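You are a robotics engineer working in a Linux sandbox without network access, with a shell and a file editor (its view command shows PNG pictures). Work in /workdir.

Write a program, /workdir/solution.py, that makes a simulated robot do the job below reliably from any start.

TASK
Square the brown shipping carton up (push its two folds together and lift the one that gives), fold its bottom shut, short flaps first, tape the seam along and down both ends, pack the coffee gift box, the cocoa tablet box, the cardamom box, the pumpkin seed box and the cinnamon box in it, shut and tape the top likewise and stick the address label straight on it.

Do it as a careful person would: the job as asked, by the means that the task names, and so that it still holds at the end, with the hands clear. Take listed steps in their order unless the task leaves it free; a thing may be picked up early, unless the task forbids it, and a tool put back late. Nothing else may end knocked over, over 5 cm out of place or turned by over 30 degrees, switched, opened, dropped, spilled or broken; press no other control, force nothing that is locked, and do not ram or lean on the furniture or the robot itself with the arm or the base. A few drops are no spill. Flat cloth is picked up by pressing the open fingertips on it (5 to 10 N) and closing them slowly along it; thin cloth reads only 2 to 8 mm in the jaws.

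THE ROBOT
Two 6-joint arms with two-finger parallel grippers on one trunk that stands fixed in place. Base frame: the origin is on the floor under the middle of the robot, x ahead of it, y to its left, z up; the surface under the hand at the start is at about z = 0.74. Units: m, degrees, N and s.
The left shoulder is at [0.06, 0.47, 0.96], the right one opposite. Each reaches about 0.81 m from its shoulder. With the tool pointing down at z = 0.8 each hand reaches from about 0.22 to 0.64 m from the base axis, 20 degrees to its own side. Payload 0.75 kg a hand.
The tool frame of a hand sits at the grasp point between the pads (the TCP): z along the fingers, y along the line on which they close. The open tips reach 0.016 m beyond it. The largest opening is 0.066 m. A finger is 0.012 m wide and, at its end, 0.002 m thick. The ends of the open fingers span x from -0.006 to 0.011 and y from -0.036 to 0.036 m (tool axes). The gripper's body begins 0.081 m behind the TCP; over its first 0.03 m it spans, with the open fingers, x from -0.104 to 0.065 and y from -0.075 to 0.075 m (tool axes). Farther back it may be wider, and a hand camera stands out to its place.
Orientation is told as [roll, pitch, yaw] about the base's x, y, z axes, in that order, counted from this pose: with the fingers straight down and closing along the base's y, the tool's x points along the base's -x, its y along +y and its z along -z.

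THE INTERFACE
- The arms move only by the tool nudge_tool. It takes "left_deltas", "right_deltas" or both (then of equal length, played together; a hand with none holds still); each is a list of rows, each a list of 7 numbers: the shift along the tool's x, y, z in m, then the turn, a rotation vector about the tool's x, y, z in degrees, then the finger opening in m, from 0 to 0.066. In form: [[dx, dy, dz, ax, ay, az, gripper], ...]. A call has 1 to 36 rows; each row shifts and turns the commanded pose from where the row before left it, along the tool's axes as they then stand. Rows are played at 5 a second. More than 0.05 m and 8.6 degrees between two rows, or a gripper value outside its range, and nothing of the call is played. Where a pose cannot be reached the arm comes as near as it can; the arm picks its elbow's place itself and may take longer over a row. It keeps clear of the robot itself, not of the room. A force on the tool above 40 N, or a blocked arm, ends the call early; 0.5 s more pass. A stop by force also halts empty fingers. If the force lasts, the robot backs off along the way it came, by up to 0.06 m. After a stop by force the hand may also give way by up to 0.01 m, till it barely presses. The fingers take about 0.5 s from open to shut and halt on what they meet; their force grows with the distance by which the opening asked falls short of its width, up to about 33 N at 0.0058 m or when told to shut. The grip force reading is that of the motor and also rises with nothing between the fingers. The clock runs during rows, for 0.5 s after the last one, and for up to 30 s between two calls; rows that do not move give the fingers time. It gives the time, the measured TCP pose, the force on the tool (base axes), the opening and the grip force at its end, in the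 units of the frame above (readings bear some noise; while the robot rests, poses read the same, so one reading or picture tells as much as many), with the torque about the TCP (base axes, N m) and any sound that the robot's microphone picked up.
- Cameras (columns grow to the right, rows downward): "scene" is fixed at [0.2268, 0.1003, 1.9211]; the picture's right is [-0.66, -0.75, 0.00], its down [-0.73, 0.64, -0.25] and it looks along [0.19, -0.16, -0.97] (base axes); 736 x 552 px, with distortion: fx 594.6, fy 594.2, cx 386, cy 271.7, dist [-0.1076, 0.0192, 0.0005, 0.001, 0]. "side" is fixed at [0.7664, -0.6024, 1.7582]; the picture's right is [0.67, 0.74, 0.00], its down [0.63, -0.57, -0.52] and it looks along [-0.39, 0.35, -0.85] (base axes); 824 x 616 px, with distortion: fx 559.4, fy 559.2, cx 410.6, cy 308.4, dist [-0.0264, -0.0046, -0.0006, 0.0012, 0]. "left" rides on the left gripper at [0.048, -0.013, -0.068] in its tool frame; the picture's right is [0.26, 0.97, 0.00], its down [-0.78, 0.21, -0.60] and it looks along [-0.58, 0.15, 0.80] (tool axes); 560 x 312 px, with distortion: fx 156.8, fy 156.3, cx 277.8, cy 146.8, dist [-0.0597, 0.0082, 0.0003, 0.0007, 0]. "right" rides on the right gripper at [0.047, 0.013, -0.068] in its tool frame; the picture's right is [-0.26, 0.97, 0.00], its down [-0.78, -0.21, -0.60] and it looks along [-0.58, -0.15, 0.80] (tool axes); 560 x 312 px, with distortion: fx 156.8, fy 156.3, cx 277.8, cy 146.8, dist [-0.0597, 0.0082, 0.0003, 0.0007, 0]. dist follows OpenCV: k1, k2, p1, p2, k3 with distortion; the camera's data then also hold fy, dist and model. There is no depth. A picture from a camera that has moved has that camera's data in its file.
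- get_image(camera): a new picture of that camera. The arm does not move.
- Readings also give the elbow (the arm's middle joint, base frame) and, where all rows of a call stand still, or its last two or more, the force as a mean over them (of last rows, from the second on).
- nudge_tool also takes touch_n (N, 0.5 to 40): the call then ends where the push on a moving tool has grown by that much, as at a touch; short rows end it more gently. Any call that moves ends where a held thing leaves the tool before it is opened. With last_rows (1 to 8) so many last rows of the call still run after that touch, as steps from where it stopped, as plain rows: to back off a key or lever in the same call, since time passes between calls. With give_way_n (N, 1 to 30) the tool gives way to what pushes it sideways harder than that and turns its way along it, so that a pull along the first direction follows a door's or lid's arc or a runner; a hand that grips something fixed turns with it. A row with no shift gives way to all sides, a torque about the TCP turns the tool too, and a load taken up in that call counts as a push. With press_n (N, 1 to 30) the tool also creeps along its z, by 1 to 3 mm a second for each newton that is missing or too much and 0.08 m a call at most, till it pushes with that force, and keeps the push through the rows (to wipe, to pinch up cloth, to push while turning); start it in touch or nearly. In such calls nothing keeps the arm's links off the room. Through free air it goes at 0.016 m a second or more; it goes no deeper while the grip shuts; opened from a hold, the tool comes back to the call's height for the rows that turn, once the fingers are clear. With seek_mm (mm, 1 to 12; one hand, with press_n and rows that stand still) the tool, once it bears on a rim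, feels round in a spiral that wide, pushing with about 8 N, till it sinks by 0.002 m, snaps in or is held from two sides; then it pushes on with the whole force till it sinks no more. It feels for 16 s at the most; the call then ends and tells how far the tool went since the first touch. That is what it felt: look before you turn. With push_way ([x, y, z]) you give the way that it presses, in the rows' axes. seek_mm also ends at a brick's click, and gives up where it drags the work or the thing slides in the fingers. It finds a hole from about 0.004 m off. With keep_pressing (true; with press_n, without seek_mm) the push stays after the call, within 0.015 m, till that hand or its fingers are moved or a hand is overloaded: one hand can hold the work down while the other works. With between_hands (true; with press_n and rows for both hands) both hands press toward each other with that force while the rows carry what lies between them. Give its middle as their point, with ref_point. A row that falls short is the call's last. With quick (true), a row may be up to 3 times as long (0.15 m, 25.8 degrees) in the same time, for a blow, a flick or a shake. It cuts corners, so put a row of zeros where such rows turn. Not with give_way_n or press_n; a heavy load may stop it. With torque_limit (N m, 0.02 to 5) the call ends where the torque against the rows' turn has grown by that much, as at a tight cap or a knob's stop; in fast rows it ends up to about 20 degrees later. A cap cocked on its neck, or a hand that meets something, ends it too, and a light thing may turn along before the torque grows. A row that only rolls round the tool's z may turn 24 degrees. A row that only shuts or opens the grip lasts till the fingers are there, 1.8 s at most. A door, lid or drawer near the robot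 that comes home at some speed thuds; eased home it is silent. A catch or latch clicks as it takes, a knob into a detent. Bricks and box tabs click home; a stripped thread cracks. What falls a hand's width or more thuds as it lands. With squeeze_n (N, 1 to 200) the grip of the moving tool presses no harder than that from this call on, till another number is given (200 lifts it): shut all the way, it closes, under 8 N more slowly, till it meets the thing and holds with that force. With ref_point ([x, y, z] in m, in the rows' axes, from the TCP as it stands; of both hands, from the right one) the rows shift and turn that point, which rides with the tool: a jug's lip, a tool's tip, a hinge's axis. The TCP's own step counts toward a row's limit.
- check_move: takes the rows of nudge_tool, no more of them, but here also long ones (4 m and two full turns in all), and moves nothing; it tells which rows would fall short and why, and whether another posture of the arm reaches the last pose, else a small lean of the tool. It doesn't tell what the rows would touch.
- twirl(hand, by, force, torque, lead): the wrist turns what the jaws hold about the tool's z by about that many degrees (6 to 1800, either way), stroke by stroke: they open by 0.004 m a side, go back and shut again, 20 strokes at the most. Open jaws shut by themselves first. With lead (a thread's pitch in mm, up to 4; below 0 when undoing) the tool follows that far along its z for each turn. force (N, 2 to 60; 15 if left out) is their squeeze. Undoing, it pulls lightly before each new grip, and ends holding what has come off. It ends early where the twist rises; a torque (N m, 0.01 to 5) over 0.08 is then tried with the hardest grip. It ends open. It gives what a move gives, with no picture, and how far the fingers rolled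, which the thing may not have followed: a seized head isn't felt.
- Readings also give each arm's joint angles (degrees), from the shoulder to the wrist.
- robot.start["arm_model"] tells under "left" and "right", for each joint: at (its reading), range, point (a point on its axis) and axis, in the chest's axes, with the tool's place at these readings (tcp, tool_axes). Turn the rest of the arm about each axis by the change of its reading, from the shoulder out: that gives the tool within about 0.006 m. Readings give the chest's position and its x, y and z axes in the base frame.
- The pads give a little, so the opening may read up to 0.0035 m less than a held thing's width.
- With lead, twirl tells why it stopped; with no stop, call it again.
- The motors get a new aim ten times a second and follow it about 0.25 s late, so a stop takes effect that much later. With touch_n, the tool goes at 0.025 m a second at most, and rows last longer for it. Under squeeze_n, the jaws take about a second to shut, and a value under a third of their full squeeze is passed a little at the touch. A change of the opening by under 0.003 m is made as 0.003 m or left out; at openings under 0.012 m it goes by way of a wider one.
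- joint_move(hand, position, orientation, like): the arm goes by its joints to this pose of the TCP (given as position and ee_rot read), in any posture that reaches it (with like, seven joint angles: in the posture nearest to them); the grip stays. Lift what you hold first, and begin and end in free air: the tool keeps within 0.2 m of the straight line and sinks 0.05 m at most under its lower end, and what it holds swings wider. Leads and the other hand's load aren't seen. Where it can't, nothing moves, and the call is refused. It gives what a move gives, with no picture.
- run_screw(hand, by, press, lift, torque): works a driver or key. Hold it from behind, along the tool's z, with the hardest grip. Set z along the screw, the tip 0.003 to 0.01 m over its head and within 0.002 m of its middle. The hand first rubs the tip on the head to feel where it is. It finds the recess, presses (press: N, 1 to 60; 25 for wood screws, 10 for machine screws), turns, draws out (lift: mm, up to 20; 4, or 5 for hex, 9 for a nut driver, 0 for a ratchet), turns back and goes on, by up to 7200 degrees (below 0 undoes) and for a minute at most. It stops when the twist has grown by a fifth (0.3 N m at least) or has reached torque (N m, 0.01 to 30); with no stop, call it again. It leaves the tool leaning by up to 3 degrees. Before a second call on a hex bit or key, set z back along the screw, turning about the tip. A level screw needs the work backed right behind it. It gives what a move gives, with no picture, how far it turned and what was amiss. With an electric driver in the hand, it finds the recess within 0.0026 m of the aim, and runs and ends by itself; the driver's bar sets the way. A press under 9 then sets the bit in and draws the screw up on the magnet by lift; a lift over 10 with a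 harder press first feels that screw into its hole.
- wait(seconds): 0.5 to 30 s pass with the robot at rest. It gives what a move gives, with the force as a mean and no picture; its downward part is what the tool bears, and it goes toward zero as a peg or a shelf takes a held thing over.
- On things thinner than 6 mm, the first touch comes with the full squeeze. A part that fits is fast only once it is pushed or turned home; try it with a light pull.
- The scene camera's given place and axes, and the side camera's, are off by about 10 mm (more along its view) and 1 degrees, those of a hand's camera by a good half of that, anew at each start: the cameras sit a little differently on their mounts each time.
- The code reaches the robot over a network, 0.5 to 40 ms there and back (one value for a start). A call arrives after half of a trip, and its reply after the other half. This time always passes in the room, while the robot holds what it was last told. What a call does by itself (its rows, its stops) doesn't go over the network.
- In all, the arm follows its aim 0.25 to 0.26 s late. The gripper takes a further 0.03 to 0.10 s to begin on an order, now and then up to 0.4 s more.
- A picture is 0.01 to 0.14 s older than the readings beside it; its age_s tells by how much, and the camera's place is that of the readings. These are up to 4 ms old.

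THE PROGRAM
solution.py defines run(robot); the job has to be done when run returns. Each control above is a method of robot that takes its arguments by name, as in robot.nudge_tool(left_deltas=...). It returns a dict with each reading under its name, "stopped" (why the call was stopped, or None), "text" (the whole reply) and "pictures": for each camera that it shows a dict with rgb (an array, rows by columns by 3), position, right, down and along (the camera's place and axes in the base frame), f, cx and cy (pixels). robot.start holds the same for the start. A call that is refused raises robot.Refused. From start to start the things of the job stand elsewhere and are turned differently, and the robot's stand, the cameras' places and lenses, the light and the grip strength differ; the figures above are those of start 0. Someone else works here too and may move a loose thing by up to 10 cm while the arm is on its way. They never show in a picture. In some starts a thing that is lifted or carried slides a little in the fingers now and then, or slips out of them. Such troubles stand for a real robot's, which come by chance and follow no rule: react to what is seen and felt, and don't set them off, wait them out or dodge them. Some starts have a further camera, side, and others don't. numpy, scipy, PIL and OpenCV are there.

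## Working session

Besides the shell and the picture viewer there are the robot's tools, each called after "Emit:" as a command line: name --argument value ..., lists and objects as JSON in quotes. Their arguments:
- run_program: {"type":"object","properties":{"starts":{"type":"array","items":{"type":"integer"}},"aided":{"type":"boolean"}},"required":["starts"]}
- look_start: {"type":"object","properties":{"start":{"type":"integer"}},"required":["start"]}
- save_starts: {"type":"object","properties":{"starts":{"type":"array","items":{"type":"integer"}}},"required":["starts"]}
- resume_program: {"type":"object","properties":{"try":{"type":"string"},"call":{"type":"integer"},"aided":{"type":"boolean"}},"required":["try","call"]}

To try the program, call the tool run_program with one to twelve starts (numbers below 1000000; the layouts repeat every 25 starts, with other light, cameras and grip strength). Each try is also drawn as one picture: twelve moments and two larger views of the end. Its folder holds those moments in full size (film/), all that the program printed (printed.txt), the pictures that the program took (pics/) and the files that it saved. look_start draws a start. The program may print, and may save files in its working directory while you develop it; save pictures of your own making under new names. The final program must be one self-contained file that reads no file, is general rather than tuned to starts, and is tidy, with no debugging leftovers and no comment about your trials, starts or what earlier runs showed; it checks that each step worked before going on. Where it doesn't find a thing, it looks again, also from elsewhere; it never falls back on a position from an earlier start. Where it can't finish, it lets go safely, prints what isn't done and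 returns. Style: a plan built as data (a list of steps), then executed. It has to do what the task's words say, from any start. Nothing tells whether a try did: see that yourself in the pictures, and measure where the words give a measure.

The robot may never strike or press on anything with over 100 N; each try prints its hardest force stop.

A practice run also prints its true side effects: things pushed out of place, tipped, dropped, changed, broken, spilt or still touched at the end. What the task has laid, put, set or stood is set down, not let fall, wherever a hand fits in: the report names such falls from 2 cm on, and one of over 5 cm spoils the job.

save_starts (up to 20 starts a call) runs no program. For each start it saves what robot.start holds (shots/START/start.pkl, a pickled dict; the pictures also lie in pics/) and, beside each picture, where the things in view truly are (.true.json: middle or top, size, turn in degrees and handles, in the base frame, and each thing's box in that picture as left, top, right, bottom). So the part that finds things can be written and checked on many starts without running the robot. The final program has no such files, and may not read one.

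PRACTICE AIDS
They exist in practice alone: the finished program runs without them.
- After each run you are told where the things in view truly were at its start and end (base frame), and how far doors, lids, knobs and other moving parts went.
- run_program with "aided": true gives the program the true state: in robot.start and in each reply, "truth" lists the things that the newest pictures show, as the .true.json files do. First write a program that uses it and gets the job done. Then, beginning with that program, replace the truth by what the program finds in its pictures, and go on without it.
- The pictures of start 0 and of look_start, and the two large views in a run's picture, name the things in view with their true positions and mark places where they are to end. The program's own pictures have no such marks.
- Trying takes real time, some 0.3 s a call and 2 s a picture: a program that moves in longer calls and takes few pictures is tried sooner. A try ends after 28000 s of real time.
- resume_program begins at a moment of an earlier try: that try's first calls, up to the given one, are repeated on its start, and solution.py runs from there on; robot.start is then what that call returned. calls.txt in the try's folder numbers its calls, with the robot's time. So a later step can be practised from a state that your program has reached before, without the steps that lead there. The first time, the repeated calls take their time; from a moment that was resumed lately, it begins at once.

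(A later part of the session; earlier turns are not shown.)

Emit:
run_program --starts '[4,24,22,5,7,13]' --aided true

```text
start 4: the program ran to its end; ended at 476 s after 221 calls; force stops 0; side effects: none; picture: runs/090_start4/film.png
truly, at the start (base frame, m): coffee gift box middle [0.336, 0.305, 0.76], turned -80.0 degrees; brown shipping carton inside top [0.326, 0.098, 0.828], turned -66.0 degrees; cocoa tablet box middle [0.325, 0.413, 0.758], turned -176.0 degrees; cardamom box middle [0.34, 0.523, 0.755], turned 69.0 degrees; pumpkin seed box middle [0.53, -0.422, 0.756], turned -112.0 degrees; cinnamon box middle [0.395, -0.424, 0.754], turned -87.0 degrees; address label middle [0.6, 0.354, 0.815], turned -110.0 degrees; brown shipping carton left top flap middle [0.435, 0.185, 0.749], turned to 0.0 degrees (shut 90.0, open 0.0); brown shipping carton left wall middle [0.353, 0.148, 0.749], turned to 2.0 degrees (shut 90.0, open 0.0); brown shipping carton front top flap middle [0.453, 0.154, 0.742], turned to 0.0 degrees (shut 90.0, open 0.0); brown shipping carton left bottom flap middle [0.271, 0.112, 0.749], turned to 0.0 degrees (shut 90.0, open 0.0); brown shipping carton back bottom flap middle [0.35, -0.077, 0.752], turned to 0.0 degrees (shut 90.0, open 0.0); brown shipping carton right bottom flap middle [0.367, -0.108, 0.745], turned to -0.0 degrees (shut 90.0, open 0.0); brown shipping carton front bottom flap middle [0.281, 0.078, 0.742], turned to 0.0 degrees (shut 90.0, open 0.0); brown shipping carton back wall middle [0.436, -0.039, 0.752], turned to 178.0 degrees (shut 90.0, open 0.0); label feeder middle [0.624, 0.345, 0.777], turned -110.0 degrees
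truly, at the end (base frame, m): brown shipping carton middle [0.359, -0.08, 0.792], turned 157.0 degrees; coffee gift box middle [0.336, 0.305, 0.76], turned -79.0 degrees; brown shipping carton inside top [0.393, 0.0, 0.748], turned 157.0 degrees; cocoa tablet box middle [0.325, 0.413, 0.758], turned -176.0 degrees; cardamom box middle [0.34, 0.523, 0.755], turned 69.0 degrees; pumpkin seed box middle [0.53, -0.423, 0.756], turned -112.0 degrees; cinnamon box middle [0.395, -0.424, 0.754], turned -87.0 degrees; address label middle [0.6, 0.354, 0.815], turned -110.0 degrees; brown shipping carton back wall middle [0.433, 0.077, 0.792], turned to 88.0 degrees (shut 90.0, open 0.0); brown shipping carton back top flap middle [0.433, 0.076, 0.886], turned to 1.3 degrees (shut 90.0, open 0.0); brown shipping carton right wall middle [0.284, 0.047, 0.792], turned to 92.0 degrees (shut 90.0, open 0.0); brown shipping carton right top flap middle [0.285, 0.046, 0.882], turned to 0.9 degrees (shut 90.0, open 0.0); label feeder middle [0.624, 0.345, 0.777], turned -110.0 degrees; brown shipping carton back bottom flap middle [0.416, 0.037, 0.742], turned to 90.2 degrees (shut 90.0, open 0.0); brown shipping carton right bottom flap middle [0.323, 0.028, 0.746], turned to 89.9 degrees (shut 90.0, open 0.0); brown shipping carton front top flap middle [0.359, -0.08, 0.886], turned to -0.5 degrees (shut 90.0, open 0.0)
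truly, parts that move: brown shipping carton left top flap turns from 90 (shut) to 0 (open) degrees: 0 at the start, -1.4 to 1.2 on the way, 1.2 at the end; brown shipping carton left wall turns from 90 (shut) to 0 (open) degrees: 2 at the start, 2 to 135 on the way, 92 at the end; brown shipping carton front top flap turns from 90 (shut) to 0 (open) degrees: 0 at the start, -0.5 to 2.8 on the way, -0.5 at the end; brown shipping carton left bottom flap turns from 90 (shut) to 0 (open) degrees: 0 at the start, -1.2 to 172 on the way, 90 at the end; brown shipping carton back bottom flap turns from 90 (shut) to 0 (open) degrees: 0 at the start, -7 to 90.4 on the way, 90.2 at the end; brown shipping carton right bottom flap turns from 90 (shut) to 0 (open) degrees: -0 at the start, -0.9 to 172 on the way, 89.9 at the end; brown shipping carton front bottom flap turns from 90 (shut) to 0 (open) degrees: 0 at the start, -0.6 to 90.3 on the way, 90.2 at the end; brown shipping carton back wall turns from 90 (shut) to 0 (open) degrees: 178 at the start, 45 to 178 on the way, 88 at the end

start 24: the program ran to its end; ended at 347 s after 164 calls; force stops 0; side effects: enc carton back bottom is still touched; enc gun is still touched; picture: runs/090_start24/film.png
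truly, at the start (base frame, m): brown shipping carton middle [0.47, 0.165, 0.742], turned -90.0 degrees; coffee gift box middle [0.361, 0.523, 0.76], turned 86.0 degrees; brown shipping carton inside top [0.425, 0.165, 0.828], turned -90.0 degrees; cocoa tablet box middle [0.346, 0.417, 0.758], turned 104.0 degrees; cardamom box middle [0.471, 0.377, 0.755], turned 26.0 degrees; pumpkin seed box middle [0.446, -0.381, 0.756], turned -139.0 degrees; cinnamon box middle [0.549, -0.369, 0.754], turned -143.0 degrees; address label middle [0.58, 0.41, 0.815], turned -90.0 degrees; brown shipping carton back bottom flap middle [0.376, -0.005, 0.752], turned to 0.0 degrees (shut 90.0, open 0.0); brown shipping carton back wall middle [0.47, -0.005, 0.752], turned to 178.0 degrees (shut 90.0, open 0.0); brown shipping carton left bottom flap middle [0.38, 0.2, 0.749], turned to 0.0 degrees (shut 90.0, open 0.0); brown shipping carton front bottom flap middle [0.376, 0.165, 0.742], turned to 0.0 degrees (shut 90.0, open 0.0); brown shipping carton back top flap middle [0.564, -0.005, 0.752], turned to 0.0 degrees (shut 90.0, open 0.0); red tape gun middle [0.479, -0.228, 0.769], turned 5.0 degrees; brown shipping carton left wall middle [0.47, 0.2, 0.749], turned to 2.0 degrees (shut 90.0, open 0.0); label feeder middle [0.606, 0.41, 0.777], turned -90.0 degrees
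truly, at the end (base frame, m): brown shipping carton middle [0.404, -0.101, 0.876], turned -22.0 degrees; coffee gift box middle [0.361, 0.523, 0.76], turned 86.0 degrees; brown shipping carton inside top [0.436, -0.02, 0.921], turned -22.0 degrees; cocoa tablet box middle [0.346, 0.417, 0.758], turned 104.0 degrees; cardamom box middle [0.471, 0.377, 0.755], turned 26.0 degrees; pumpkin seed box middle [0.442, -0.386, 0.756], turned -146.0 degrees; cinnamon box middle [0.528, -0.394, 0.754], turned -110.0 degrees; address label middle [0.58, 0.41, 0.815], turned -90.0 degrees; brown shipping carton back bottom flap middle [0.446, 0.023, 0.927], turned to 90.3 degrees (shut 90.0, open 0.0); brown shipping carton back wall middle [0.462, 0.063, 0.876], turned to 88.0 degrees (shut 90.0, open 0.0); red tape gun middle [0.221, 0.062, 0.992], turned -20.0 degrees; brown shipping carton left bottom flap middle [0.36, 0.012, 0.922], turned to 92.2 degrees (shut 90.0, open 0.0); brown shipping carton front bottom flap middle [0.42, -0.06, 0.927], turned to 90.3 degrees (shut 90.0, open 0.0); brown shipping carton right bottom flap middle [0.506, -0.049, 0.922], turned to 91.9 degrees (shut 90.0, open 0.0); brown shipping carton left wall middle [0.32, 0.026, 0.876], turned to 92.0 degrees (shut 90.0, open 0.0); brown shipping carton back top flap middle [0.462, 0.063, 0.783], turned to -0.2 degrees (shut 90.0, open 0.0)
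truly, parts that move: brown shipping carton back bottom flap turns from 90 (shut) to 0 (open) degrees: 0 at the start, -6.6 to 90.4 on the way, 90.3 at the end; brown shipping carton back wall turns from 90 (shut) to 0 (open) degrees: 178 at the start, 45 to 178 on the way, 88 at the end; brown shipping carton left bottom flap turns from 90 (shut) to 0 (open) degrees: 0 at the start, -0.8 to 172 on the way, 92.2 at the end; brown shipping carton front bottom flap turns from 90 (shut) to 0 (open) degrees: 0 at the start, -1.2 to 90.3 on the way, 90.3 at the end; brown shipping carton back top flap turns from 90 (shut) to 0 (open) degrees: 0 at the start, -0.4 to 1.3 on the way, -0.2 at the end; brown shipping carton left wall turns from 90 (shut) to 0 (open) degrees: 2 at the start, 2 to 135 on the way, 92 at the end; brown shipping carton left top flap turns from 90 (shut) to 0 (open) degrees: 0 at the start, -1.3 to 0 on the way, -1.1 at the end; brown shipping carton front top flap turns from 90 (shut) to 0 (open) degrees: 0 at the start, -0.2 to 2.9 on the way, 1.8 at the end

start 22: the program ran to its end; ended at 140 s after 64 calls; force stops 0; side effects: enc carton is still touched; enc carton front bottom is still touched; picture: runs/090_start22/film.png
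truly, at the start (base frame, m): coffee gift box middle [0.415, 0.305, 0.76], turned -90.0 degrees; brown shipping carton inside top [0.439, 0.142, 0.828], turned -93.0 degrees; cocoa tablet box middle [0.412, 0.396, 0.758], turned 133.0 degrees; cardamom box middle [0.419, 0.507, 0.755], turned -29.0 degrees; pumpkin seed box middle [0.523, -0.485, 0.756], turned -141.0 degrees; cinnamon box middle [0.602, -0.386, 0.754], turned -100.0 degrees; address label middle [0.568, 0.369, 0.815], turned -81.0 degrees; brown shipping carton back bottom flap middle [0.382, -0.025, 0.752], turned to 0.0 degrees (shut 90.0, open 0.0); brown shipping carton right bottom flap middle [0.384, -0.06, 0.745], turned to -0.0 degrees (shut 90.0, open 0.0); brown shipping carton back wall middle [0.475, -0.03, 0.752], turned to 178.0 degrees (shut 90.0, open 0.0); brown shipping carton right wall middle [0.474, -0.065, 0.745], turned to 2.0 degrees (shut 90.0, open 0.0); brown shipping carton front bottom flap middle [0.39, 0.145, 0.742], turned to 0.0 degrees (shut 90.0, open 0.0); brown shipping carton back top flap middle [0.569, -0.034, 0.752], turned to 0.0 degrees (shut 90.0, open 0.0); brown shipping carton right top flap middle [0.563, -0.069, 0.745], turned to -0.0 degrees (shut 90.0, open 0.0); brown shipping carton left bottom flap middle [0.395, 0.179, 0.749], turned to 0.0 degrees (shut 90.0, open 0.0); label feeder middle [0.594, 0.373, 0.777], turned -81.0 degrees
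truly, at the end (base frame, m): brown shipping carton middle [0.23, -0.113, 0.809], turned -74.0 degrees; coffee gift box middle [0.411, 0.323, 0.76], turned -77.0 degrees; brown shipping carton inside top [0.228, -0.127, 0.905], turned -74.0 degrees; cocoa tablet box middle [0.411, 0.397, 0.758], turned 132.0 degrees; cardamom box middle [0.419, 0.507, 0.755], turned -29.0 degrees; pumpkin seed box middle [0.523, -0.485, 0.756], turned -141.0 degrees; cinnamon box middle [0.602, -0.386, 0.754], turned -100.0 degrees; address label middle [0.568, 0.369, 0.815], turned -81.0 degrees; brown shipping carton back bottom flap middle [0.227, -0.285, 0.905], turned to -4.1 degrees (shut 90.0, open 0.0); brown shipping carton right bottom flap middle [0.224, -0.327, 0.855], turned to 0.1 degrees (shut 90.0, open 0.0); brown shipping carton back wall middle [0.307, -0.256, 0.865], turned to 152.0 degrees (shut 90.0, open 0.0); brown shipping carton right wall middle [0.302, -0.3, 0.819], turned to 28.0 degrees (shut 90.0, open 0.0); brown shipping carton back top flap middle [0.389, -0.227, 0.828], turned to -1.0 degrees (shut 90.0, open 0.0); brown shipping carton right top flap middle [0.38, -0.271, 0.784], turned to 1.0 degrees (shut 90.0, open 0.0); brown shipping carton left bottom flap middle [0.158, -0.098, 0.89], turned to 0.0 degrees (shut 90.0, open 0.0); brown shipping carton front bottom flap middle [0.149, -0.142, 0.847], turned to 0.9 degrees (shut 90.0, open 0.0)
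truly, parts that move: brown shipping carton back bottom flap turns from 90 (shut) to 0 (open) degrees: 0 at the start, -11.8 to 0 on the way, -4.1 at the end; brown shipping carton right bottom flap turns from 90 (shut) to 0 (open) degrees: -0 at the start, -0 to 0.1 on the way, 0.1 at the end; brown shipping carton back wall turns from 90 (shut) to 0 (open) degrees: 178 at the start, 84.9 to 178 on the way, 152 at the end; brown shipping carton right wall turns from 90 (shut) to 0 (open) degrees: 2 at the start, 2 to 95.2 on the way, 28 at the end; brown shipping carton front bottom flap turns from 90 (shut) to 0 (open) degrees: 0 at the start, 0 to 0.9 on the way, 0.9 at the end; brown shipping carton back top flap turns from 90 (shut) to 0 (open) degrees: 0 at the start, -3.7 to 0 on the way, -1 at the end; brown shipping carton right top flap turns from 90 (shut) to 0 (open) degrees: -0 at the start, -0 to 3.5 on the way, 1 at the end; brown shipping carton left bottom flap turns from 90 (shut) to 0 (open) degrees: 0 at the start, 0 to 0 on the way, 0 at the end

start 5: the program ran to its end; ended at 124 s after 46 calls; force stops 0; side effects: enc carton left is still touched; picture: runs/090_start5/film.png
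truly, at the start (base frame, m): brown shipping carton middle [0.498, 0.154, 0.742], turned -87.0 degrees; coffee gift box middle [0.571, 0.541, 0.76], turned -14.0 degrees; brown shipping carton inside top [0.454, 0.152, 0.828], turned -87.0 degrees; cocoa tablet box middle [0.489, 0.349, 0.758], turned 142.0 degrees; cardamom box middle [0.39, 0.556, 0.755], turned 162.0 degrees; pumpkin seed box middle [0.459, -0.443, 0.756], turned 77.0 degrees; cinnamon box middle [0.622, -0.407, 0.754], turned 111.0 degrees; address label middle [0.63, 0.41, 0.815], turned -90.0 degrees; brown shipping carton back bottom flap middle [0.412, -0.02, 0.752], turned to 0.0 degrees (shut 90.0, open 0.0); brown shipping carton back wall middle [0.506, -0.016, 0.752], turned to 178.0 degrees (shut 90.0, open 0.0); brown shipping carton front bottom flap middle [0.404, 0.15, 0.742], turned to 0.0 degrees (shut 90.0, open 0.0); brown shipping carton left bottom flap middle [0.407, 0.185, 0.749], turned to 0.0 degrees (shut 90.0, open 0.0); brown shipping carton back top flap middle [0.599, -0.012, 0.752], turned to 0.0 degrees (shut 90.0, open 0.0); red tape gun middle [0.529, -0.228, 0.769], turned 5.0 degrees; brown shipping carton left wall middle [0.497, 0.189, 0.749], turned to 2.0 degrees (shut 90.0, open 0.0); brown shipping carton left top flap middle [0.587, 0.193, 0.749], turned to 0.0 degrees (shut 90.0, open 0.0)
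truly, at the end (base frame, m): brown shipping carton middle [0.489, 0.198, 0.742], turned -86.0 degrees; coffee gift box middle [0.571, 0.541, 0.76], turned -14.0 degrees; brown shipping carton inside top [0.444, 0.196, 0.828], turned -86.0 degrees; cocoa tablet box middle [0.488, 0.369, 0.758], turned 134.0 degrees; cardamom box middle [0.39, 0.556, 0.755], turned 162.0 degrees; pumpkin seed box middle [0.459, -0.443, 0.756], turned 77.0 degrees; cinnamon box middle [0.622, -0.407, 0.754], turned 111.0 degrees; address label middle [0.63, 0.41, 0.815], turned -90.0 degrees; brown shipping carton left wall middle [0.486, 0.233, 0.749], turned to 2.0 degrees (shut 90.0, open 0.0); brown shipping carton left bottom flap middle [0.397, 0.228, 0.748], turned to 0.0 degrees (shut 90.0, open 0.0); brown shipping carton left top flap middle [0.576, 0.239, 0.749], turned to 0.0 degrees (shut 90.0, open 0.0); brown shipping carton front bottom flap middle [0.395, 0.193, 0.742], turned to 0.2 degrees (shut 90.0, open 0.0); red tape gun middle [0.531, -0.232, 0.769], turned 3.0 degrees; brown shipping carton front top flap middle [0.582, 0.204, 0.742], turned to 0.0 degrees (shut 90.0, open 0.0); brown shipping carton right wall middle [0.501, -0.006, 0.745], turned to 2.0 degrees (shut 90.0, open 0.0); brown shipping carton right bottom flap middle [0.412, -0.012, 0.745], turned to -0.0 degrees (shut 90.0, open 0.0)
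truly, parts that move: brown shipping carton back bottom flap turns from 90 (shut) to 0 (open) degrees: 0 at the start, 0 to 0.1 on the way, 0.1 at the end; brown shipping carton back wall turns from 90 (shut) to 0 (open) degrees: 178 at the start, 178 to 178 on the way, 178 at the end; brown shipping carton front bottom flap turns from 90 (shut) to 0 (open) degrees: 0 at the start, 0 to 0.2 on the way, 0.2 at the end; brown shipping carton left bottom flap turns from 90 (shut) to 0 (open) degrees: 0 at the start, 0 to 0 on the way, 0 at the end; brown shipping carton back top flap turns from 90 (shut) to 0 (open) degrees: 0 at the start, 0 to 0 on the way, 0 at the end; brown shipping carton left wall turns from 90 (shut) to 0 (open) degrees: 2 at the start, 2 to 2 on the way, 2 at the end; brown shipping carton left top flap turns from 90 (shut) to 0 (open) degrees: 0 at the start, 0 to 0 on the way, 0 at the end; brown shipping carton front top flap turns from 90 (shut) to 0 (open) degrees: 0 at the start, 0 to 0 on the way, 0 at the end

start 7: the program ran to its end; ended at 547 s after 257 calls; force stops 1, the hardest at 44 N; side effects: none; picture: runs/090_start7/film.png
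truly, at the start (base frame, m): coffee gift box middle [0.415, 0.403, 0.76], turned 98.0 degrees; brown shipping carton inside top [0.475, -0.035, 0.828], turned -90.0 degrees; cocoa tablet box middle [0.387, 0.152, 0.758], turned -13.0 degrees; cardamom box middle [0.532, 0.147, 0.755], turned -8.0 degrees; pumpkin seed box middle [0.389, -0.602, 0.756], turned -172.0 degrees; cinnamon box middle [0.543, -0.609, 0.754], turned -14.0 degrees; address label middle [0.63, 0.21, 0.815], turned -90.0 degrees; brown shipping carton left bottom flap middle [0.43, 0.0, 0.749], turned to 0.0 degrees (shut 90.0, open 0.0); brown shipping carton back bottom flap middle [0.426, -0.205, 0.752], turned to 0.0 degrees (shut 90.0, open 0.0); brown shipping carton front bottom flap middle [0.426, -0.035, 0.742], turned to 0.0 degrees (shut 90.0, open 0.0); brown shipping carton right bottom flap middle [0.43, -0.24, 0.745], turned to -0.0 degrees (shut 90.0, open 0.0); brown shipping carton left wall middle [0.52, 0.0, 0.749], turned to 2.0 degrees (shut 90.0, open 0.0); brown shipping carton back wall middle [0.52, -0.205, 0.752], turned to 178.0 degrees (shut 90.0, open 0.0); brown shipping carton right wall middle [0.52, -0.24, 0.745], turned to 2.0 degrees (shut 90.0, open 0.0)
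truly, at the end (base frame, m): brown shipping carton middle [0.367, -0.098, 0.792], turned 157.0 degrees; coffee gift box middle [0.442, -0.084, 0.767], turned -114.0 degrees; brown shipping carton inside top [0.401, -0.018, 0.748], turned 157.0 degrees; cocoa tablet box middle [0.384, 0.15, 0.758], turned -27.0 degrees; cardamom box middle [0.532, 0.163, 0.755], turned -6.0 degrees; pumpkin seed box middle [0.389, -0.602, 0.756], turned -172.0 degrees; cinnamon box middle [0.543, -0.609, 0.754], turned -14.0 degrees; address label middle [0.63, 0.21, 0.815], turned -90.0 degrees; brown shipping carton back wall middle [0.44, 0.06, 0.792], turned to 88.0 degrees (shut 90.0, open 0.0); brown shipping carton back top flap middle [0.439, 0.059, 0.886], turned to 1.4 degrees (shut 90.0, open 0.0); brown shipping carton right wall middle [0.291, 0.028, 0.792], turned to 92.0 degrees (shut 90.0, open 0.0); brown shipping carton back bottom flap middle [0.423, 0.02, 0.742], turned to 90.1 degrees (shut 90.0, open 0.0); brown shipping carton right top flap middle [0.292, 0.028, 0.882], turned to 0.9 degrees (shut 90.0, open 0.0); brown shipping carton right bottom flap middle [0.33, 0.01, 0.746], turned to 89.9 degrees (shut 90.0, open 0.0); brown shipping carton front bottom flap middle [0.384, -0.058, 0.742], turned to 90.2 degrees (shut 90.0, open 0.0); brown shipping carton left bottom flap middle [0.477, -0.048, 0.746], turned to 89.9 degrees (shut 90.0, open 0.0)
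truly, parts that move: brown shipping carton left bottom flap turns from 90 (shut) to 0 (open) degrees: 0 at the start, -2.3 to 170.5 on the way, 89.9 at the end; brown shipping carton back bottom flap turns from 90 (shut) to 0 (open) degrees: 0 at the start, -6.9 to 90.3 on the way, 90.1 at the end; brown shipping carton front bottom flap turns from 90 (shut) to 0 (open) degrees: 0 at the start, -1.7 to 90.3 on the way, 90.2 at the end; brown shipping carton right bottom flap turns from 90 (shut) to 0 (open) degrees: -0 at the start, -0.4 to 172 on the way, 89.9 at the end; brown shipping carton left wall turns from 90 (shut) to 0 (open) degrees: 2 at the start, 2 to 135 on the way, 92 at the end; brown shipping carton back wall turns from 90 (shut) to 0 (open) degrees: 178 at the start, 45 to 178 on the way, 88 at the end; brown shipping carton right wall turns from 90 (shut) to 0 (open) degrees: 2 at the start, 2 to 135 on the way, 92 at the end; brown shipping carton left top flap turns from 90 (shut) to 0 (open) degrees: 0 at the start, -1.3 to 1.1 on the way, 1.1 at the end

start 13: the program ran to its end; ended at 912 s after 403 calls; force stops 0; side effects: enc carton back top is still touched; enc carton front top is still touched; enc gun is still touched; picture: runs/090_start13/film.png
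truly, at the start (base frame, m): coffee gift box middle [0.339, 0.268, 0.76], turned 8.0 degrees; brown shipping carton inside top [0.388, -0.015, 0.828], turned -109.0 degrees; cocoa tablet box middle [0.626, 0.339, 0.758], turned -89.0 degrees; cardamom box middle [0.311, 0.385, 0.755], turned -66.0 degrees; pumpkin seed box middle [0.418, -0.528, 0.756], turned -98.0 degrees; cinnamon box middle [0.363, -0.645, 0.754], turned -11.0 degrees; address label middle [0.499, 0.223, 0.815], turned -98.0 degrees; brown shipping carton back bottom flap middle [0.286, -0.16, 0.752], turned to 0.0 degrees (shut 90.0, open 0.0); brown shipping carton left bottom flap middle [0.356, 0.033, 0.749], turned to 0.0 degrees (shut 90.0, open 0.0); brown shipping carton back wall middle [0.375, -0.19, 0.752], turned to 178.0 degrees (shut 90.0, open 0.0); brown shipping carton front bottom flap middle [0.341, 0.001, 0.742], turned to 0.0 degrees (shut 90.0, open 0.0); brown shipping carton right wall middle [0.364, -0.224, 0.745], turned to 2.0 degrees (shut 90.0, open 0.0); brown shipping carton left wall middle [0.441, 0.004, 0.749], turned to 2.0 degrees (shut 90.0, open 0.0); brown shipping carton back top flap middle [0.464, -0.221, 0.752], turned to 0.0 degrees (shut 90.0, open 0.0); brown shipping carton right top flap middle [0.449, -0.253, 0.745], turned to -0.0 degrees (shut 90.0, open 0.0); label feeder middle [0.525, 0.219, 0.777], turned -98.0 degrees
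truly, at the end (base frame, m): brown shipping carton middle [0.383, -0.127, 0.792], turned 159.0 degrees; coffee gift box middle [0.452, -0.11, 0.767], turned 72.0 degrees; brown shipping carton inside top [0.413, -0.045, 0.748], turned 159.0 degrees; cocoa tablet box middle [0.344, -0.065, 0.765], turned 69.0 degrees; cardamom box middle [0.389, 0.011, 0.762], turned 69.0 degrees; pumpkin seed box middle [0.482, -0.019, 0.763], turned 69.0 degrees; cinnamon box middle [0.479, -0.031, 0.793], turned -109.0 degrees; address label middle [0.499, 0.223, 0.815], turned -98.0 degrees; brown shipping carton right top flap middle [0.342, -0.02, 0.839], turned to 90.0 degrees (shut 90.0, open 0.0); red tape gun middle [0.53, -0.094, 0.999], turned -21.0 degrees; brown shipping carton front top flap middle [0.398, -0.086, 0.843], turned to 90.3 degrees (shut 90.0, open 0.0); brown shipping carton back top flap middle [0.434, -0.007, 0.843], turned to 90.3 degrees (shut 90.0, open 0.0); brown shipping carton right wall middle [0.302, -0.003, 0.792], turned to 92.0 degrees (shut 90.0, open 0.0); brown shipping carton back wall middle [0.449, 0.034, 0.792], turned to 88.0 degrees (shut 90.0, open 0.0); brown shipping carton front bottom flap middle [0.398, -0.086, 0.742], turned to 90.0 degrees (shut 90.0, open 0.0); brown shipping carton back bottom flap middle [0.434, -0.007, 0.742], turned to 90.0 degrees (shut 90.0, open 0.0)
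truly, parts that move: brown shipping carton back bottom flap turns from 90 (shut) to 0 (open) degrees: 0 at the start, -8.7 to 90.3 on the way, 90 at the end; brown shipping carton left bottom flap turns from 90 (shut) to 0 (open) degrees: 0 at the start, -2.8 to 172 on the way, 89.7 at the end; brown shipping carton back wall turns from 90 (shut) to 0 (open) degrees: 178 at the start, 45 to 178 on the way, 88 at the end; brown shipping carton front bottom flap turns from 90 (shut) to 0 (open) degrees: 0 at the start, -1.5 to 90.3 on the way, 90 at the end; brown shipping carton right wall turns from 90 (shut) to 0 (open) degrees: 2 at the start, 2 to 135 on the way, 92 at the end; brown shipping carton left wall turns from 90 (shut) to 0 (open) degrees: 2 at the start, 2 to 135 on the way, 92 at the end; brown shipping carton back top flap turns from 90 (shut) to 0 (open) degrees: 0 at the start, -1.9 to 90.3 on the way, 90.3 at the end; brown shipping carton right top flap turns from 90 (shut) to 0 (open) degrees: -0 at the start, -0 to 114 on the way, 90 at the end
```

```bash
cd /workdir; python tools/brief.py 090 8
```

```text
== 090_start4
   taped 1.0; coffee:STOP 220 row 5 (left hand): the held thing left the tool; the commande
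  @ coffee 211
      seen 211 [397 0] [157 88 1 0 0 3] err [-2 0] yaw 0.0 th -3.7 match 0.86 0.88 0.87
     done 1s 211 th=92 c [399 0 792] yaw=-22.9 lag [1 -2 4] [0 -3 0]
     done 0s 211 th=92 c [399 0 792] yaw=-22.9 lag [1 -2 4] [0 -3 0]
      over 214 coff [337 307] 10 err [1 1] -0.1 match 0.42 0.93
     STOP 220 stopped in row 5 (left hand): the held thing left the tool; the commanded pose is now the
      coff lifted 221 hand [-8 2 67] tilt 0 lag [-3 -1 3] gap 0.0
     TROUBLE 221 coffee the coffee gift box is not between the fingers
     at 221 th=92 c [399 0 792] yaw=-22.8 bb=90 rb=90 lag [3 -2 3] [1 -3 3]
    | last trouble
== 090_start5
  @ open 31
     lift 39 | [476 251 749] lag [2 -2 0] F [5 -2 1] | [475 -105 801] lag [-3 0 -9] F [-1 0 -6]
     lift -0.0055 39 th=2 o [488 186 742] yaw=2.0 lag [2 -2 0] [-3 0 -9]
     push 41 | [469 236 749] lag [0 -2 -1] F [-3 3 -3] | [474 -96 755] lag [1 2 -1] F [3 1 -3]
     lift 42 | [473 246 749] lag [0 -1 -2] F [6 -2 0] | [470 -98 802] lag [-4 1 -9] F [-1 -1 -5]
     lift -0.0163 42 th=2 o [489 185 742] yaw=1.5 lag [0 -1 -2] [-4 1 -9]
     push 44 | [467 231 751] lag [-1 0 -1] F [0 1 -4] | [468 -88 753] lag [-1 2 -6] F [6 4 -4]
     lift 45 | [472 241 751] lag [-1 -2 -2] F [5 -2 0] | [468 -93 802] lag [-2 0 -9] F [-2 0 -7]
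     lift -0.0188 45 th=2 o [485 196 742] yaw=3.3 lag [-1 -2 -2] [-2 0 -9]
     TROUBLE 46 open the carton's creases do not give
     at 46 th=2 o [485 196 742] yaw=3.3 lag [-1 -7 3] [0 1 2]
    | last trouble
== 090_start7
   taped 1.0; cocoa:STOP 255 row 6 (left hand):  44 N 
  @ cocoa 241
      coff out 238 hand [-30 -55 222] tilt 0 at [-61 -41 20] yaw -1 slid [-1 1] lag [-2 2 -7] gap 0.066
      seen 241 [400 -14] [157 88 0 0 0 0] err [-1 3] yaw -0.4 th -3.9 match 0.70
     done 0s 241 th=92 c [401 -17 792] yaw=-22.2 lag [-3 -3 2] [-2 1 4]
      over 245 coco [380 156] 68 err [9 -1] 3.3 match 0.22 0.81
      over 251 coco [379 160] 73 err [7 2] 9.0 match 0.23 0.85
     STOP 255 stopped in row 6 (left hand): the force on the tool passed its limit at 44 N (the readings
      coco lifted 257 hand [12 0 66] tilt 0 lag [-3 -2 5] gap 0.0
     TROUBLE 257 cocoa the cocoa tablet box is not between the fingers
     at 257 th=92 c [401 -17 792] yaw=-22.2 bb=90 fb=90 lb=90 rb=90 lag [2 -3 5] [-2 1 4]
    | last trouble
== 090_start13
   taped 1.0; tape2:SND 400 snap rip rip
  @ tape2 392
      seen 395 [417 -48] [159 88 90 90 90 90] err [-1 1] yaw -0.1 th -3.8 match 0.93
     measured [178 33 3] ['0.48', '0.83'] 396 roller in hand [175 33 0] turn [0.3 1.6 0.3] gap 0.0218 lag [0 1 1] [21 34 74 -74 -50 60]
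      399 want [-139 8] 84 true [-137 -6 3] al 80 ax [0 2] lag [-10 -6 -12] slid [-2 -1] 0.1 fl 90 90 90 90 rips 1
     SND 400 snap rip rip
      400 want [-139 46] 82 true [-137 -4 41] al 78 ax [0 2] lag [-9 -5 -12] slid [-2 -1] 0.1 fl 90 90 90 90 rips 3
      401 want [-127 64] 80 true [-132 -5 63] al 76 ax [-1 2] lag [-2 -1 -11] slid [-2 -1] 0.1 fl 90 90 90 90 rips 0
      402 want [-112 64] 78 true [-132 -5 64] al 72 ax [0 2] lag [-8 -2 -5] slid [-2 -1] 0.1 fl 90 90 90 90 rips 0
      403 want [-100 70] 76 true [-132 -5 62] al 67 ax [0 0] lag [-10 -3 -1] slid [-2 -1] 0.1 fl 90 90 90 90 rips 1
     TROUBLE 403 tape2 the roller has not come over the edge
     at 403 th=92 c [418 -50 792] yaw=-20.9 bb=90 fb=90 bt=90 ft=90 rt=90 lag [6 -13 31] [8 -6 -1]
    | last trouble
== 090_start22
  @ stand 52
     done 1s 52 th=28 o [484 120 742] yaw=-3.8 lag [-1 3 2] [1 1 -3]
     pinch 0.0025 56 th=22 o [514 130 793] yaw=-2.8 tilt=23 bb=-8 lag [-3 3 2] [-1 -1 -3]
     hang 57 th=44 c [387 -98 895] yaw=104.6 tilt=10 bb=-12 rt=4 lag [-3 3 2] [-1 -5 4]
     up 0.025 58 th=42 c [387 -97 894] yaw=104.7 tilt=9 bb=-10 bt=-4 lag [-3 3 3] [0 -5 17]
     down 59 th=42 c [392 -94 895] yaw=106.4 tilt=9 bb=-4 lag [-3 3 3] [1 -6 3]
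      seen 64 [529 -101] [104 20 0 -4 3 4] err [296 14] yaw 84.9 th -7.6 match 0.02 0.17 0.01
      seen 64 [400 -44] [125 30 -4 -3 0 0] err [166 71] yaw -73.9 th 2.4 match 0.08 0.04 0.00
     TROUBLE 64 stand the carton does not look as it should
     at 64 th=28 o [234 -115 809] yaw=19.3 tilt=25 bb=-4 lag [-3 4 3] [-1 -6 -1]
    | last trouble
== 090_start24
   tape1:SND 146 snap rip
  @ tape1 134
      157 want [120 70] 33 true [130 2 68] al 32 ax [3 -6] lag [1 -1 6] slid [-3 -1] 0.1 fl 90 90 rips 10
      158 want [139 66] 32 true [161 0 48] al 38 ax [3 -3] lag [-2 0 -1] slid [-3 -1] 0.1 fl 90 90 rips 10
      159 want [143 50] 30 true [158 3 39] al 34 ax [3 -3] lag [-2 1 1] slid [-3 -1] 0.1 fl 90 90 rips 10
      160 want [139 38] 30 true [141 1 33] al 30 ax [2 -4] lag [7 0 2] slid [-3 -1] 0.1 fl 90 90 rips 10
      161 want [139 38] 30 true [141 1 30] al 31 ax [2 -3] lag [9 0 1] slid [-3 -1] 0.1 fl 90 90 rips 11
      162 want [139 16] 30 true [140 4 9] al 32 ax [1 -4] lag [8 0 3] slid [-3 -1] 0.1 fl 90 90 rips 12
      163 want [139 16] 30 true [141 4 4] al 33 ax [1 -4] lag [8 0 2] slid [-3 -1] 0.1 fl 90 90 rips 12
      164 want [139 16] 30 true [141 4 1] al 34 ax [0 -4] lag [9 -1 0] slid [-3 -1] 0.1 fl 90 90 rips 12
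     TROUBLE 164 tape1 the tape has torn
     at 164 th=92 c [429 -25 876] yaw=157.7 bb=90 fb=90 lb=92 rb=92 lag [5 -3 24] [-9 3 0]
    | last trouble
```

```bash
cd /workdir; sed -n '/MARK.*tape1/,$p' runs/090_start24/log.txt | cut -c1-190; echo; sed -n '/MARK.*tape1/,/MARK.*gunback1/p' runs/090_start13/log.txt | cut -c1-190
```

```text
MARK 134 tape1
  seen 137 [427 -23] [158  92  90  90  90  90] err [-1  2] yaw 0.3 th -0.3 match 0.89
measured [189  28 -19] ['0.50', '0.59'] 138 roller in hand [180  31 -19] turn [ 2.1 11.5 -0.6] gap 0.0217 lag [-1  0  0] [ 23  32  61 -88 -46  80]
 141 want [-139    8] 84 true [-140    7   10] al 79 ax [ 7 -2] lag [-10  -3 -11] slid [-2 -2] -0.3 fl 90 90 rips 1
 142 want [-139   46] 82 true [-139    5   46] al 78 ax [ 7 -1] lag [-10  -2 -14] slid [-2 -2] -0.3 fl 90 90 rips 3
 143 want [-127   64] 80 true [-127    6   69] al 78 ax [ 5 -1] lag [ -5   0 -10] slid [-2 -2] -0.3 fl 90 90 rips 0
 144 want [-127   70] 80 true [-102    4   72] al 85 ax [4 0] lag [ -2   1 -13] slid [-2 -2] -0.3 fl 90 90 rips 0
 145 want [-112   70] 78 true [-89   3  71] al 82 ax [4 0] lag [-1  2 -8] slid [-2 -2] -0.3 fl 90 90 rips 0
SND 146 snap rip
 146 want [-100   70] 76 true [-80   2  70] al 79 ax [ 4 -2] lag [-1  0  6] slid [-2 -2] -0.3 fl 90 90 rips 1
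 147 want [-85  70] 76 true [-68   1  70] al 79 ax [ 4 -2] lag [-1 -1  8] slid [-2 -2] -0.3 fl 90 90 rips 1
 148 want [-85  70] 76 true [-66   2  71] al 79 ax [ 4 -3] lag [ 0 -2 12] slid [-2 -1] -0.3 fl 90 90 rips 1
 152 want [-40  70] 66 true [-20   2  71] al 69 ax [ 5 -4] lag [-1 -3 15] slid [-2 -1] -0.3 fl 90 90 rips 4
 153 want [20 70] 52 true [35  3 71] al 54 ax [ 4 -5] lag [-1 -1 14] slid [-2 -1] -0.3 fl 90 90 rips 6
 154 want [70 70] 40 true [76  0 72] al 40 ax [ 4 -6] lag [-1 -1 11] slid [-2 -1] -0.3 fl 90 90 rips 8
  seen 155 [426 -23] [158  92  90  90  90  90] err [-3  2] yaw -0.1 th 0.4 match 0.83
 156 want [100  70] 34 true [106   2  71] al 33 ax [ 4 -6] lag [-1 -1  9] slid [-3 -1] 0.1 fl 90 90 rips 10
 157 want [120  70] 33 true [130   2  68] al 32 ax [ 3 -6] lag [ 1 -1  6] slid [-3 -1] 0.1 fl 90 90 rips 10
 158 want [139  66] 32 true [161   0  48] al 38 ax [ 3 -3] lag [-2  0 -1] slid [-3 -1] 0.1 fl 90 90 rips 10
 159 want [143  50] 30 true [158   3  39] al 34 ax [ 3 -3] lag [-2  1  1] slid [-3 -1] 0.1 fl 90 90 rips 10
 160 want [139  38] 30 true [141   1  33] al 30 ax [ 2 -4] lag [7 0 2] slid [-3 -1] 0.1 fl 90 90 rips 10
 161 want [139  38] 30 true [141   1  30] al 31 ax [ 2 -3] lag [9 0 1] slid [-3 -1] 0.1 fl 90 90 rips 11
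 162 want [139  16] 30 true [140   4   9] al 32 ax [ 1 -4] lag [8 0 3] slid [-3 -1] 0.1 fl 90 90 rips 12
 163 want [139  16] 30 true [141   4   4] al 33 ax [ 1 -4] lag [8 0 2] slid [-3 -1] 0.1 fl 90 90 rips 12
 164 want [139  16] 30 true [141   4   1] al 34 ax [ 0 -4] lag [ 9 -1  0] slid [-3 -1] 0.1 fl 90 90 rips 12
TROUBLE 164 tape1 the tape has torn
at 164  th=92 c [429 -25 876] yaw=157.7 tilt=0 bb=90 fb=90 lb=92 rb=92 lag [ 5 -3 24] [-9  3  0]
MARK 164 trouble

MARK 139 tape1
  seen 143 [433 -35] [158  92  90  90  90  90] err [0 2] yaw -0.1 th -0.4 match 0.88
measured [181  32   4] ['0.37', '0.60'] 144 roller in hand [178  32   4] turn [ 0.   0.  -0.2] gap 0.0218 lag [1 0 2] [ 21  31  63 -85 -46  77]
 148 want [-139    8] 84 true [-137    0    5] al 81 ax [0 0] lag [-12  -4 -10] slid [-1 -2] 0.1 fl 90 90 rips 0
 149 want [-139   46] 82 true [-137    2   39] al 79 ax [0 0] lag [-12  -3 -14] slid [-1 -2] 0.1 fl 90 90 rips 1
 150 want [-127   64] 80 true [-131    4   63] al 78 ax [-1  0] lag [ -5   1 -10] slid [-1 -2] 0.1 fl 90 90 rips 1
 151 want [-127   70] 80 true [-112    5   71] al 83 ax [-1 -1] lag [-3  2 -8] slid [-1 -2] 0.1 fl 90 90 rips 1
 152 want [-112   70] 78 true [-100    8   71] al 81 ax [-1 -2] lag [-3  1 -2] slid [-1 -2] 0.1 fl 90 90 rips 1
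 153 want [-100   70] 76 true [-93   5  71] al 77 ax [-1 -3] lag [-2 -2 12] slid [-1 -2] 0.1 fl 90 90 rips 2
 154 want [-85  70] 76 true [-80   3  71] al 77 ax [-1 -3] lag [-2 -2 14] slid [-1 -2] 0.1 fl 90 90 rips 3
 158 want [-40  70] 66 true [-28   4  71] al 68 ax [-1 -2] lag [-1 -1 17] slid [-1 -2] 0.2 fl 90 90 rips 5
 159 want [20 70] 52 true [26  5 71] al 53 ax [-1 -2] lag [-3  1 14] slid [-1 -2] 0.2 fl 90 90 rips 8
 160 want [70 70] 40 true [72  4 69] al 41 ax [-1 -2] lag [-3  0 12] slid [-1 -2] 0.2 fl 90 90 rips 10
  seen 161 [432 -35] [158  92  90  90  90  90] err [-1  1] yaw 0.2 th -0.1 match 0.83
 162 want [100  70] 34 true [100   2  69] al 34 ax [-1 -1] lag [-4  1 11] slid [-1 -1] -0.2 fl 90 90 rips 11
 163 want [120  70] 33 true [119   1  69] al 32 ax [-1  0] lag [-3  1  8] slid [-1 -1] -0.2 fl 90 90 rips 12
 164 want [139  66] 32 true [150  -2  50] al 36 ax [0 1] lag [-3  0 -3] slid [-1 -1] -0.2 fl 90 90 rips 12
 165 want [143  50] 30 true [150   1  43] al 32 ax [-1  1] lag [-2  2  1] slid [-1 -1] -0.2 fl 90 90 rips 12
 166 want [139  38] 30 true [139   1  29] al 32 ax [-2  0] lag [7 0 3] slid [-1 -1] -0.2 fl 90 90 rips 13
 167 want [139  38] 30 true [140   0  22] al 35 ax [-2  1] lag [7 1 2] slid [-1 -1] -0.1 fl 90 90 rips 13
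 168 want [139  38] 30 true [140   0  21] al 35 ax [-2  1] lag [9 0 1] slid [-1 -1] -0.1 fl 90 90 rips 13
 169 want [139  16] 30 true [138   1  -2] al 36 ax [-2  0] lag [6 1 4] slid [-1 -1] -0.1 fl 90 90 rips 14
 170 want [139  16] 30 true [139   1  -5] al 37 ax [-2  0] lag [9 1 3] slid [-1 -1] -0.1 fl 90 90 rips 14
 171 want [139  18] 38 true [140   0 -10] al 45 ax [-2  1] lag [  2   2 -11] slid [-1 -1] -0.2 fl 90 90 rips 14
SND 172 snap
 172 want [139  15] 46 true [140   3  -5] al 53 ax [-2  0] lag [ 3  3 -5] slid [-1 -1] -0.2 fl 90 90 rips 14
done 1s 174  th=92 c [434 -35 876] yaw=157.8 tilt=0 bb=90 fb=90 lb=92 rb=92 lag [ 0 -1 -5] [ 4  3 -8]
MARK 174 gunback1
```

```bash
cd /workdir; cut -c1-190 runs/090_start5/log.txt | head -30; echo; sed -n '/MARK.*open/,/MARK.*stand/p' runs/089_start5/log.txt | cut -c1-190 | head -12; grep -h -A3 'MARK.* stand' runs/090_start{4,7,13,24}/log.txt | cut -c1-150
```

```text
MARK 0 survey
  gauge [-4 -2] -0.22 edge 0.316 tape [4 2] 0.8 addr [-1 -2] 0.1 coff [-1 -3] -0.0 card [ 0 -4] 0.5 pump [2 2] 0.6 cinn [-2  2] 0.0 coco [ 0 -1] -0.5
   left [ 0.5  0.1  0.1 -1.4  1.7 -2.3] [ 4 -3 -3] [0.  0.2] [-2  1 -3]
   right [ 0.  -0.3  0.2 -0.4  0.9 -0.5] [-3 -1 -3] [-0.   0.1] [-2  1  4]
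done 8s 31 STALE th=2 o [495 152 742] yaw=2.2 tilt=0 lag [-1 -1  4] [-2  1  2]
MARK 31 open
push 38 | [470 244 748] lag [ 0 -1  1] F [-2  3 -3] | [ 479 -110  749] lag [ 2 -3 -4] F [-3 -4 -4]
lift 39 | [476 251 749] lag [ 2 -2  0] F [ 5 -2  1] | [ 475 -105  801] lag [-3  0 -9] F [-1  0 -6]
lift -0.0055 39  th=2 o [488 186 742] yaw=2.0 tilt=0 lag [ 2 -2  0] [-3  0 -9]
push 41 | [469 236 749] lag [ 0 -2 -1] F [-3  3 -3] | [474 -96 755] lag [ 1  2 -1] F [ 3  1 -3]
lift 42 | [473 246 749] lag [ 0 -1 -2] F [ 6 -2  0] | [470 -98 802] lag [-4  1 -9] F [-1 -1 -5]
lift -0.0163 42  th=2 o [489 185 742] yaw=1.5 tilt=0 lag [ 0 -1 -2] [-4  1 -9]
push 44 | [467 231 751] lag [-1  0 -1] F [ 0  1 -4] | [468 -88 753] lag [-1  2 -6] F [ 6  4 -4]
lift 45 | [472 241 751] lag [-1 -2 -2] F [ 5 -2  0] | [468 -93 802] lag [-2  0 -9] F [-2  0 -7]
lift -0.0188 45  th=2 o [485 196 742] yaw=3.3 tilt=0 lag [-1 -2 -2] [-2  0 -9]
TROUBLE 46 open the carton's creases do not give
at 46  th=2 o [485 196 742] yaw=3.3 tilt=0 lag [-1 -7  3] [0 1 2]
MARK 46 trouble

MARK 31 open
push 38 | [477 274 739] lag [ 6 28 -8] F [-1 22 -5] | [ 491 -140  742] lag [ 13 -32 -10] F [ -6 -25  -2]
lift 39 | [478 272 740] lag [ 4 19 -9] F [ 4 12 -2] | [ 488 -130  799] lag [ 10 -25 -10] F [  0 -15  -3]
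lift 0.0074 39  th=23 o [496 151 743] yaw=2.3 tilt=0 lag [ 4 19 -9] [ 10 -25 -10]
30 40 | [475 274 738] lag [ 0  3 -2] F [2 0 4] | [ 490 -126  814] lag [  0  -8 -10] F [-1 -4 -6]
30 40  th=23 o [495 152 746] yaw=3.0 tilt=2 lag [ 0  3 -2] [  0  -8 -10]
40 41 | [477 250 740] lag [ 0  8 -4] F [-10   8   2] | [ 491 -133  838] lag [ 1 -7 -9] F [14  5 -3]
40 41  th=37 o [497 128 744] yaw=2.8 tilt=1 lag [ 0  8 -4] [ 1 -7 -9]
50 42 | [479 222 748] lag [ 1 12 -5] F [-10  12   3] | [ 494 -140  860] lag [ 3 -9 -4] F [11  2  2]
50 42  th=50 o [499 100 748] yaw=3.2 tilt=3 lag [ 1 12 -5] [ 3 -9 -4]
60 43 | [478 189 761] lag [ 0  7 -5] F [-9 10  2] | [ 493 -138  880] lag [ 3 -7  2] F [9 1 3]
60 43  th=68 o [500  67 754] yaw=3.7 tilt=6 lag [ 0  7 -5] [ 3 -7  2]
MARK 51 stand
pinch 0.0025 55  th=25 o [423 134 794] yaw=23.9 tilt=24 bb=-7 lag [-2 -1  3] [-2  0 -4]
hang 56  th=46 c [368 -58 899] yaw=104.1 tilt=4 bb=-6 lag [-2 -1  4] [-2  1  2]
up 0.011 59  th=46 c [367 -62 878] yaw=105.0 tilt=1 bb=-6 lag [-2 -1  4] [-2  1  8]
--
MARK 51 stand
pinch 0.0025 55  th=21 o [544 -26 794] yaw=1.2 tilt=24 bb=-7 lag [-1  1 -3] [-2  0 -6]
hang 56  th=45 c [374 -80 896] yaw=103.7 tilt=2 bb=-5 lag [-2  2 -3] [ 0  1 -2]
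up 0.011 59  th=45 c [374 -83 877] yaw=104.5 tilt=1 bb=-5 lag [-2  2 -3] [2 2 6]
--
MARK 52 stand
pinch 0.0027 56  th=28 o [473 -40 788] yaw=-17.4 tilt=21 bb=-9 lag [-3  0  1] [-2  1 -1]
hang 57  th=35 c [383 -73 901] yaw=102.9 tilt=2 bb=-7 lag [-4  0  1] [ 0 -4 -1]
up 0.004 61  th=34 c [385 -75 876] yaw=104.1 tilt=0 bb=-7 lag [-4  0  1] [ 3 -3  9]
--
MARK 51 stand
pinch 0.0027 55  th=22 o [492 155 795] yaw=-1.0 tilt=25 bb=-7 lag [-2 -1  2] [-1  0 -5]
hang 56  th=45 c [325 -21 900] yaw=103.1 tilt=2 bb=-6 lag [-3  0  3] [ 0 -3  0]
up 0.004 60  th=45 c [326 -25 877] yaw=104.3 tilt=0 bb=-6 lag [-3  0  3] [ 3 -2 10]
```

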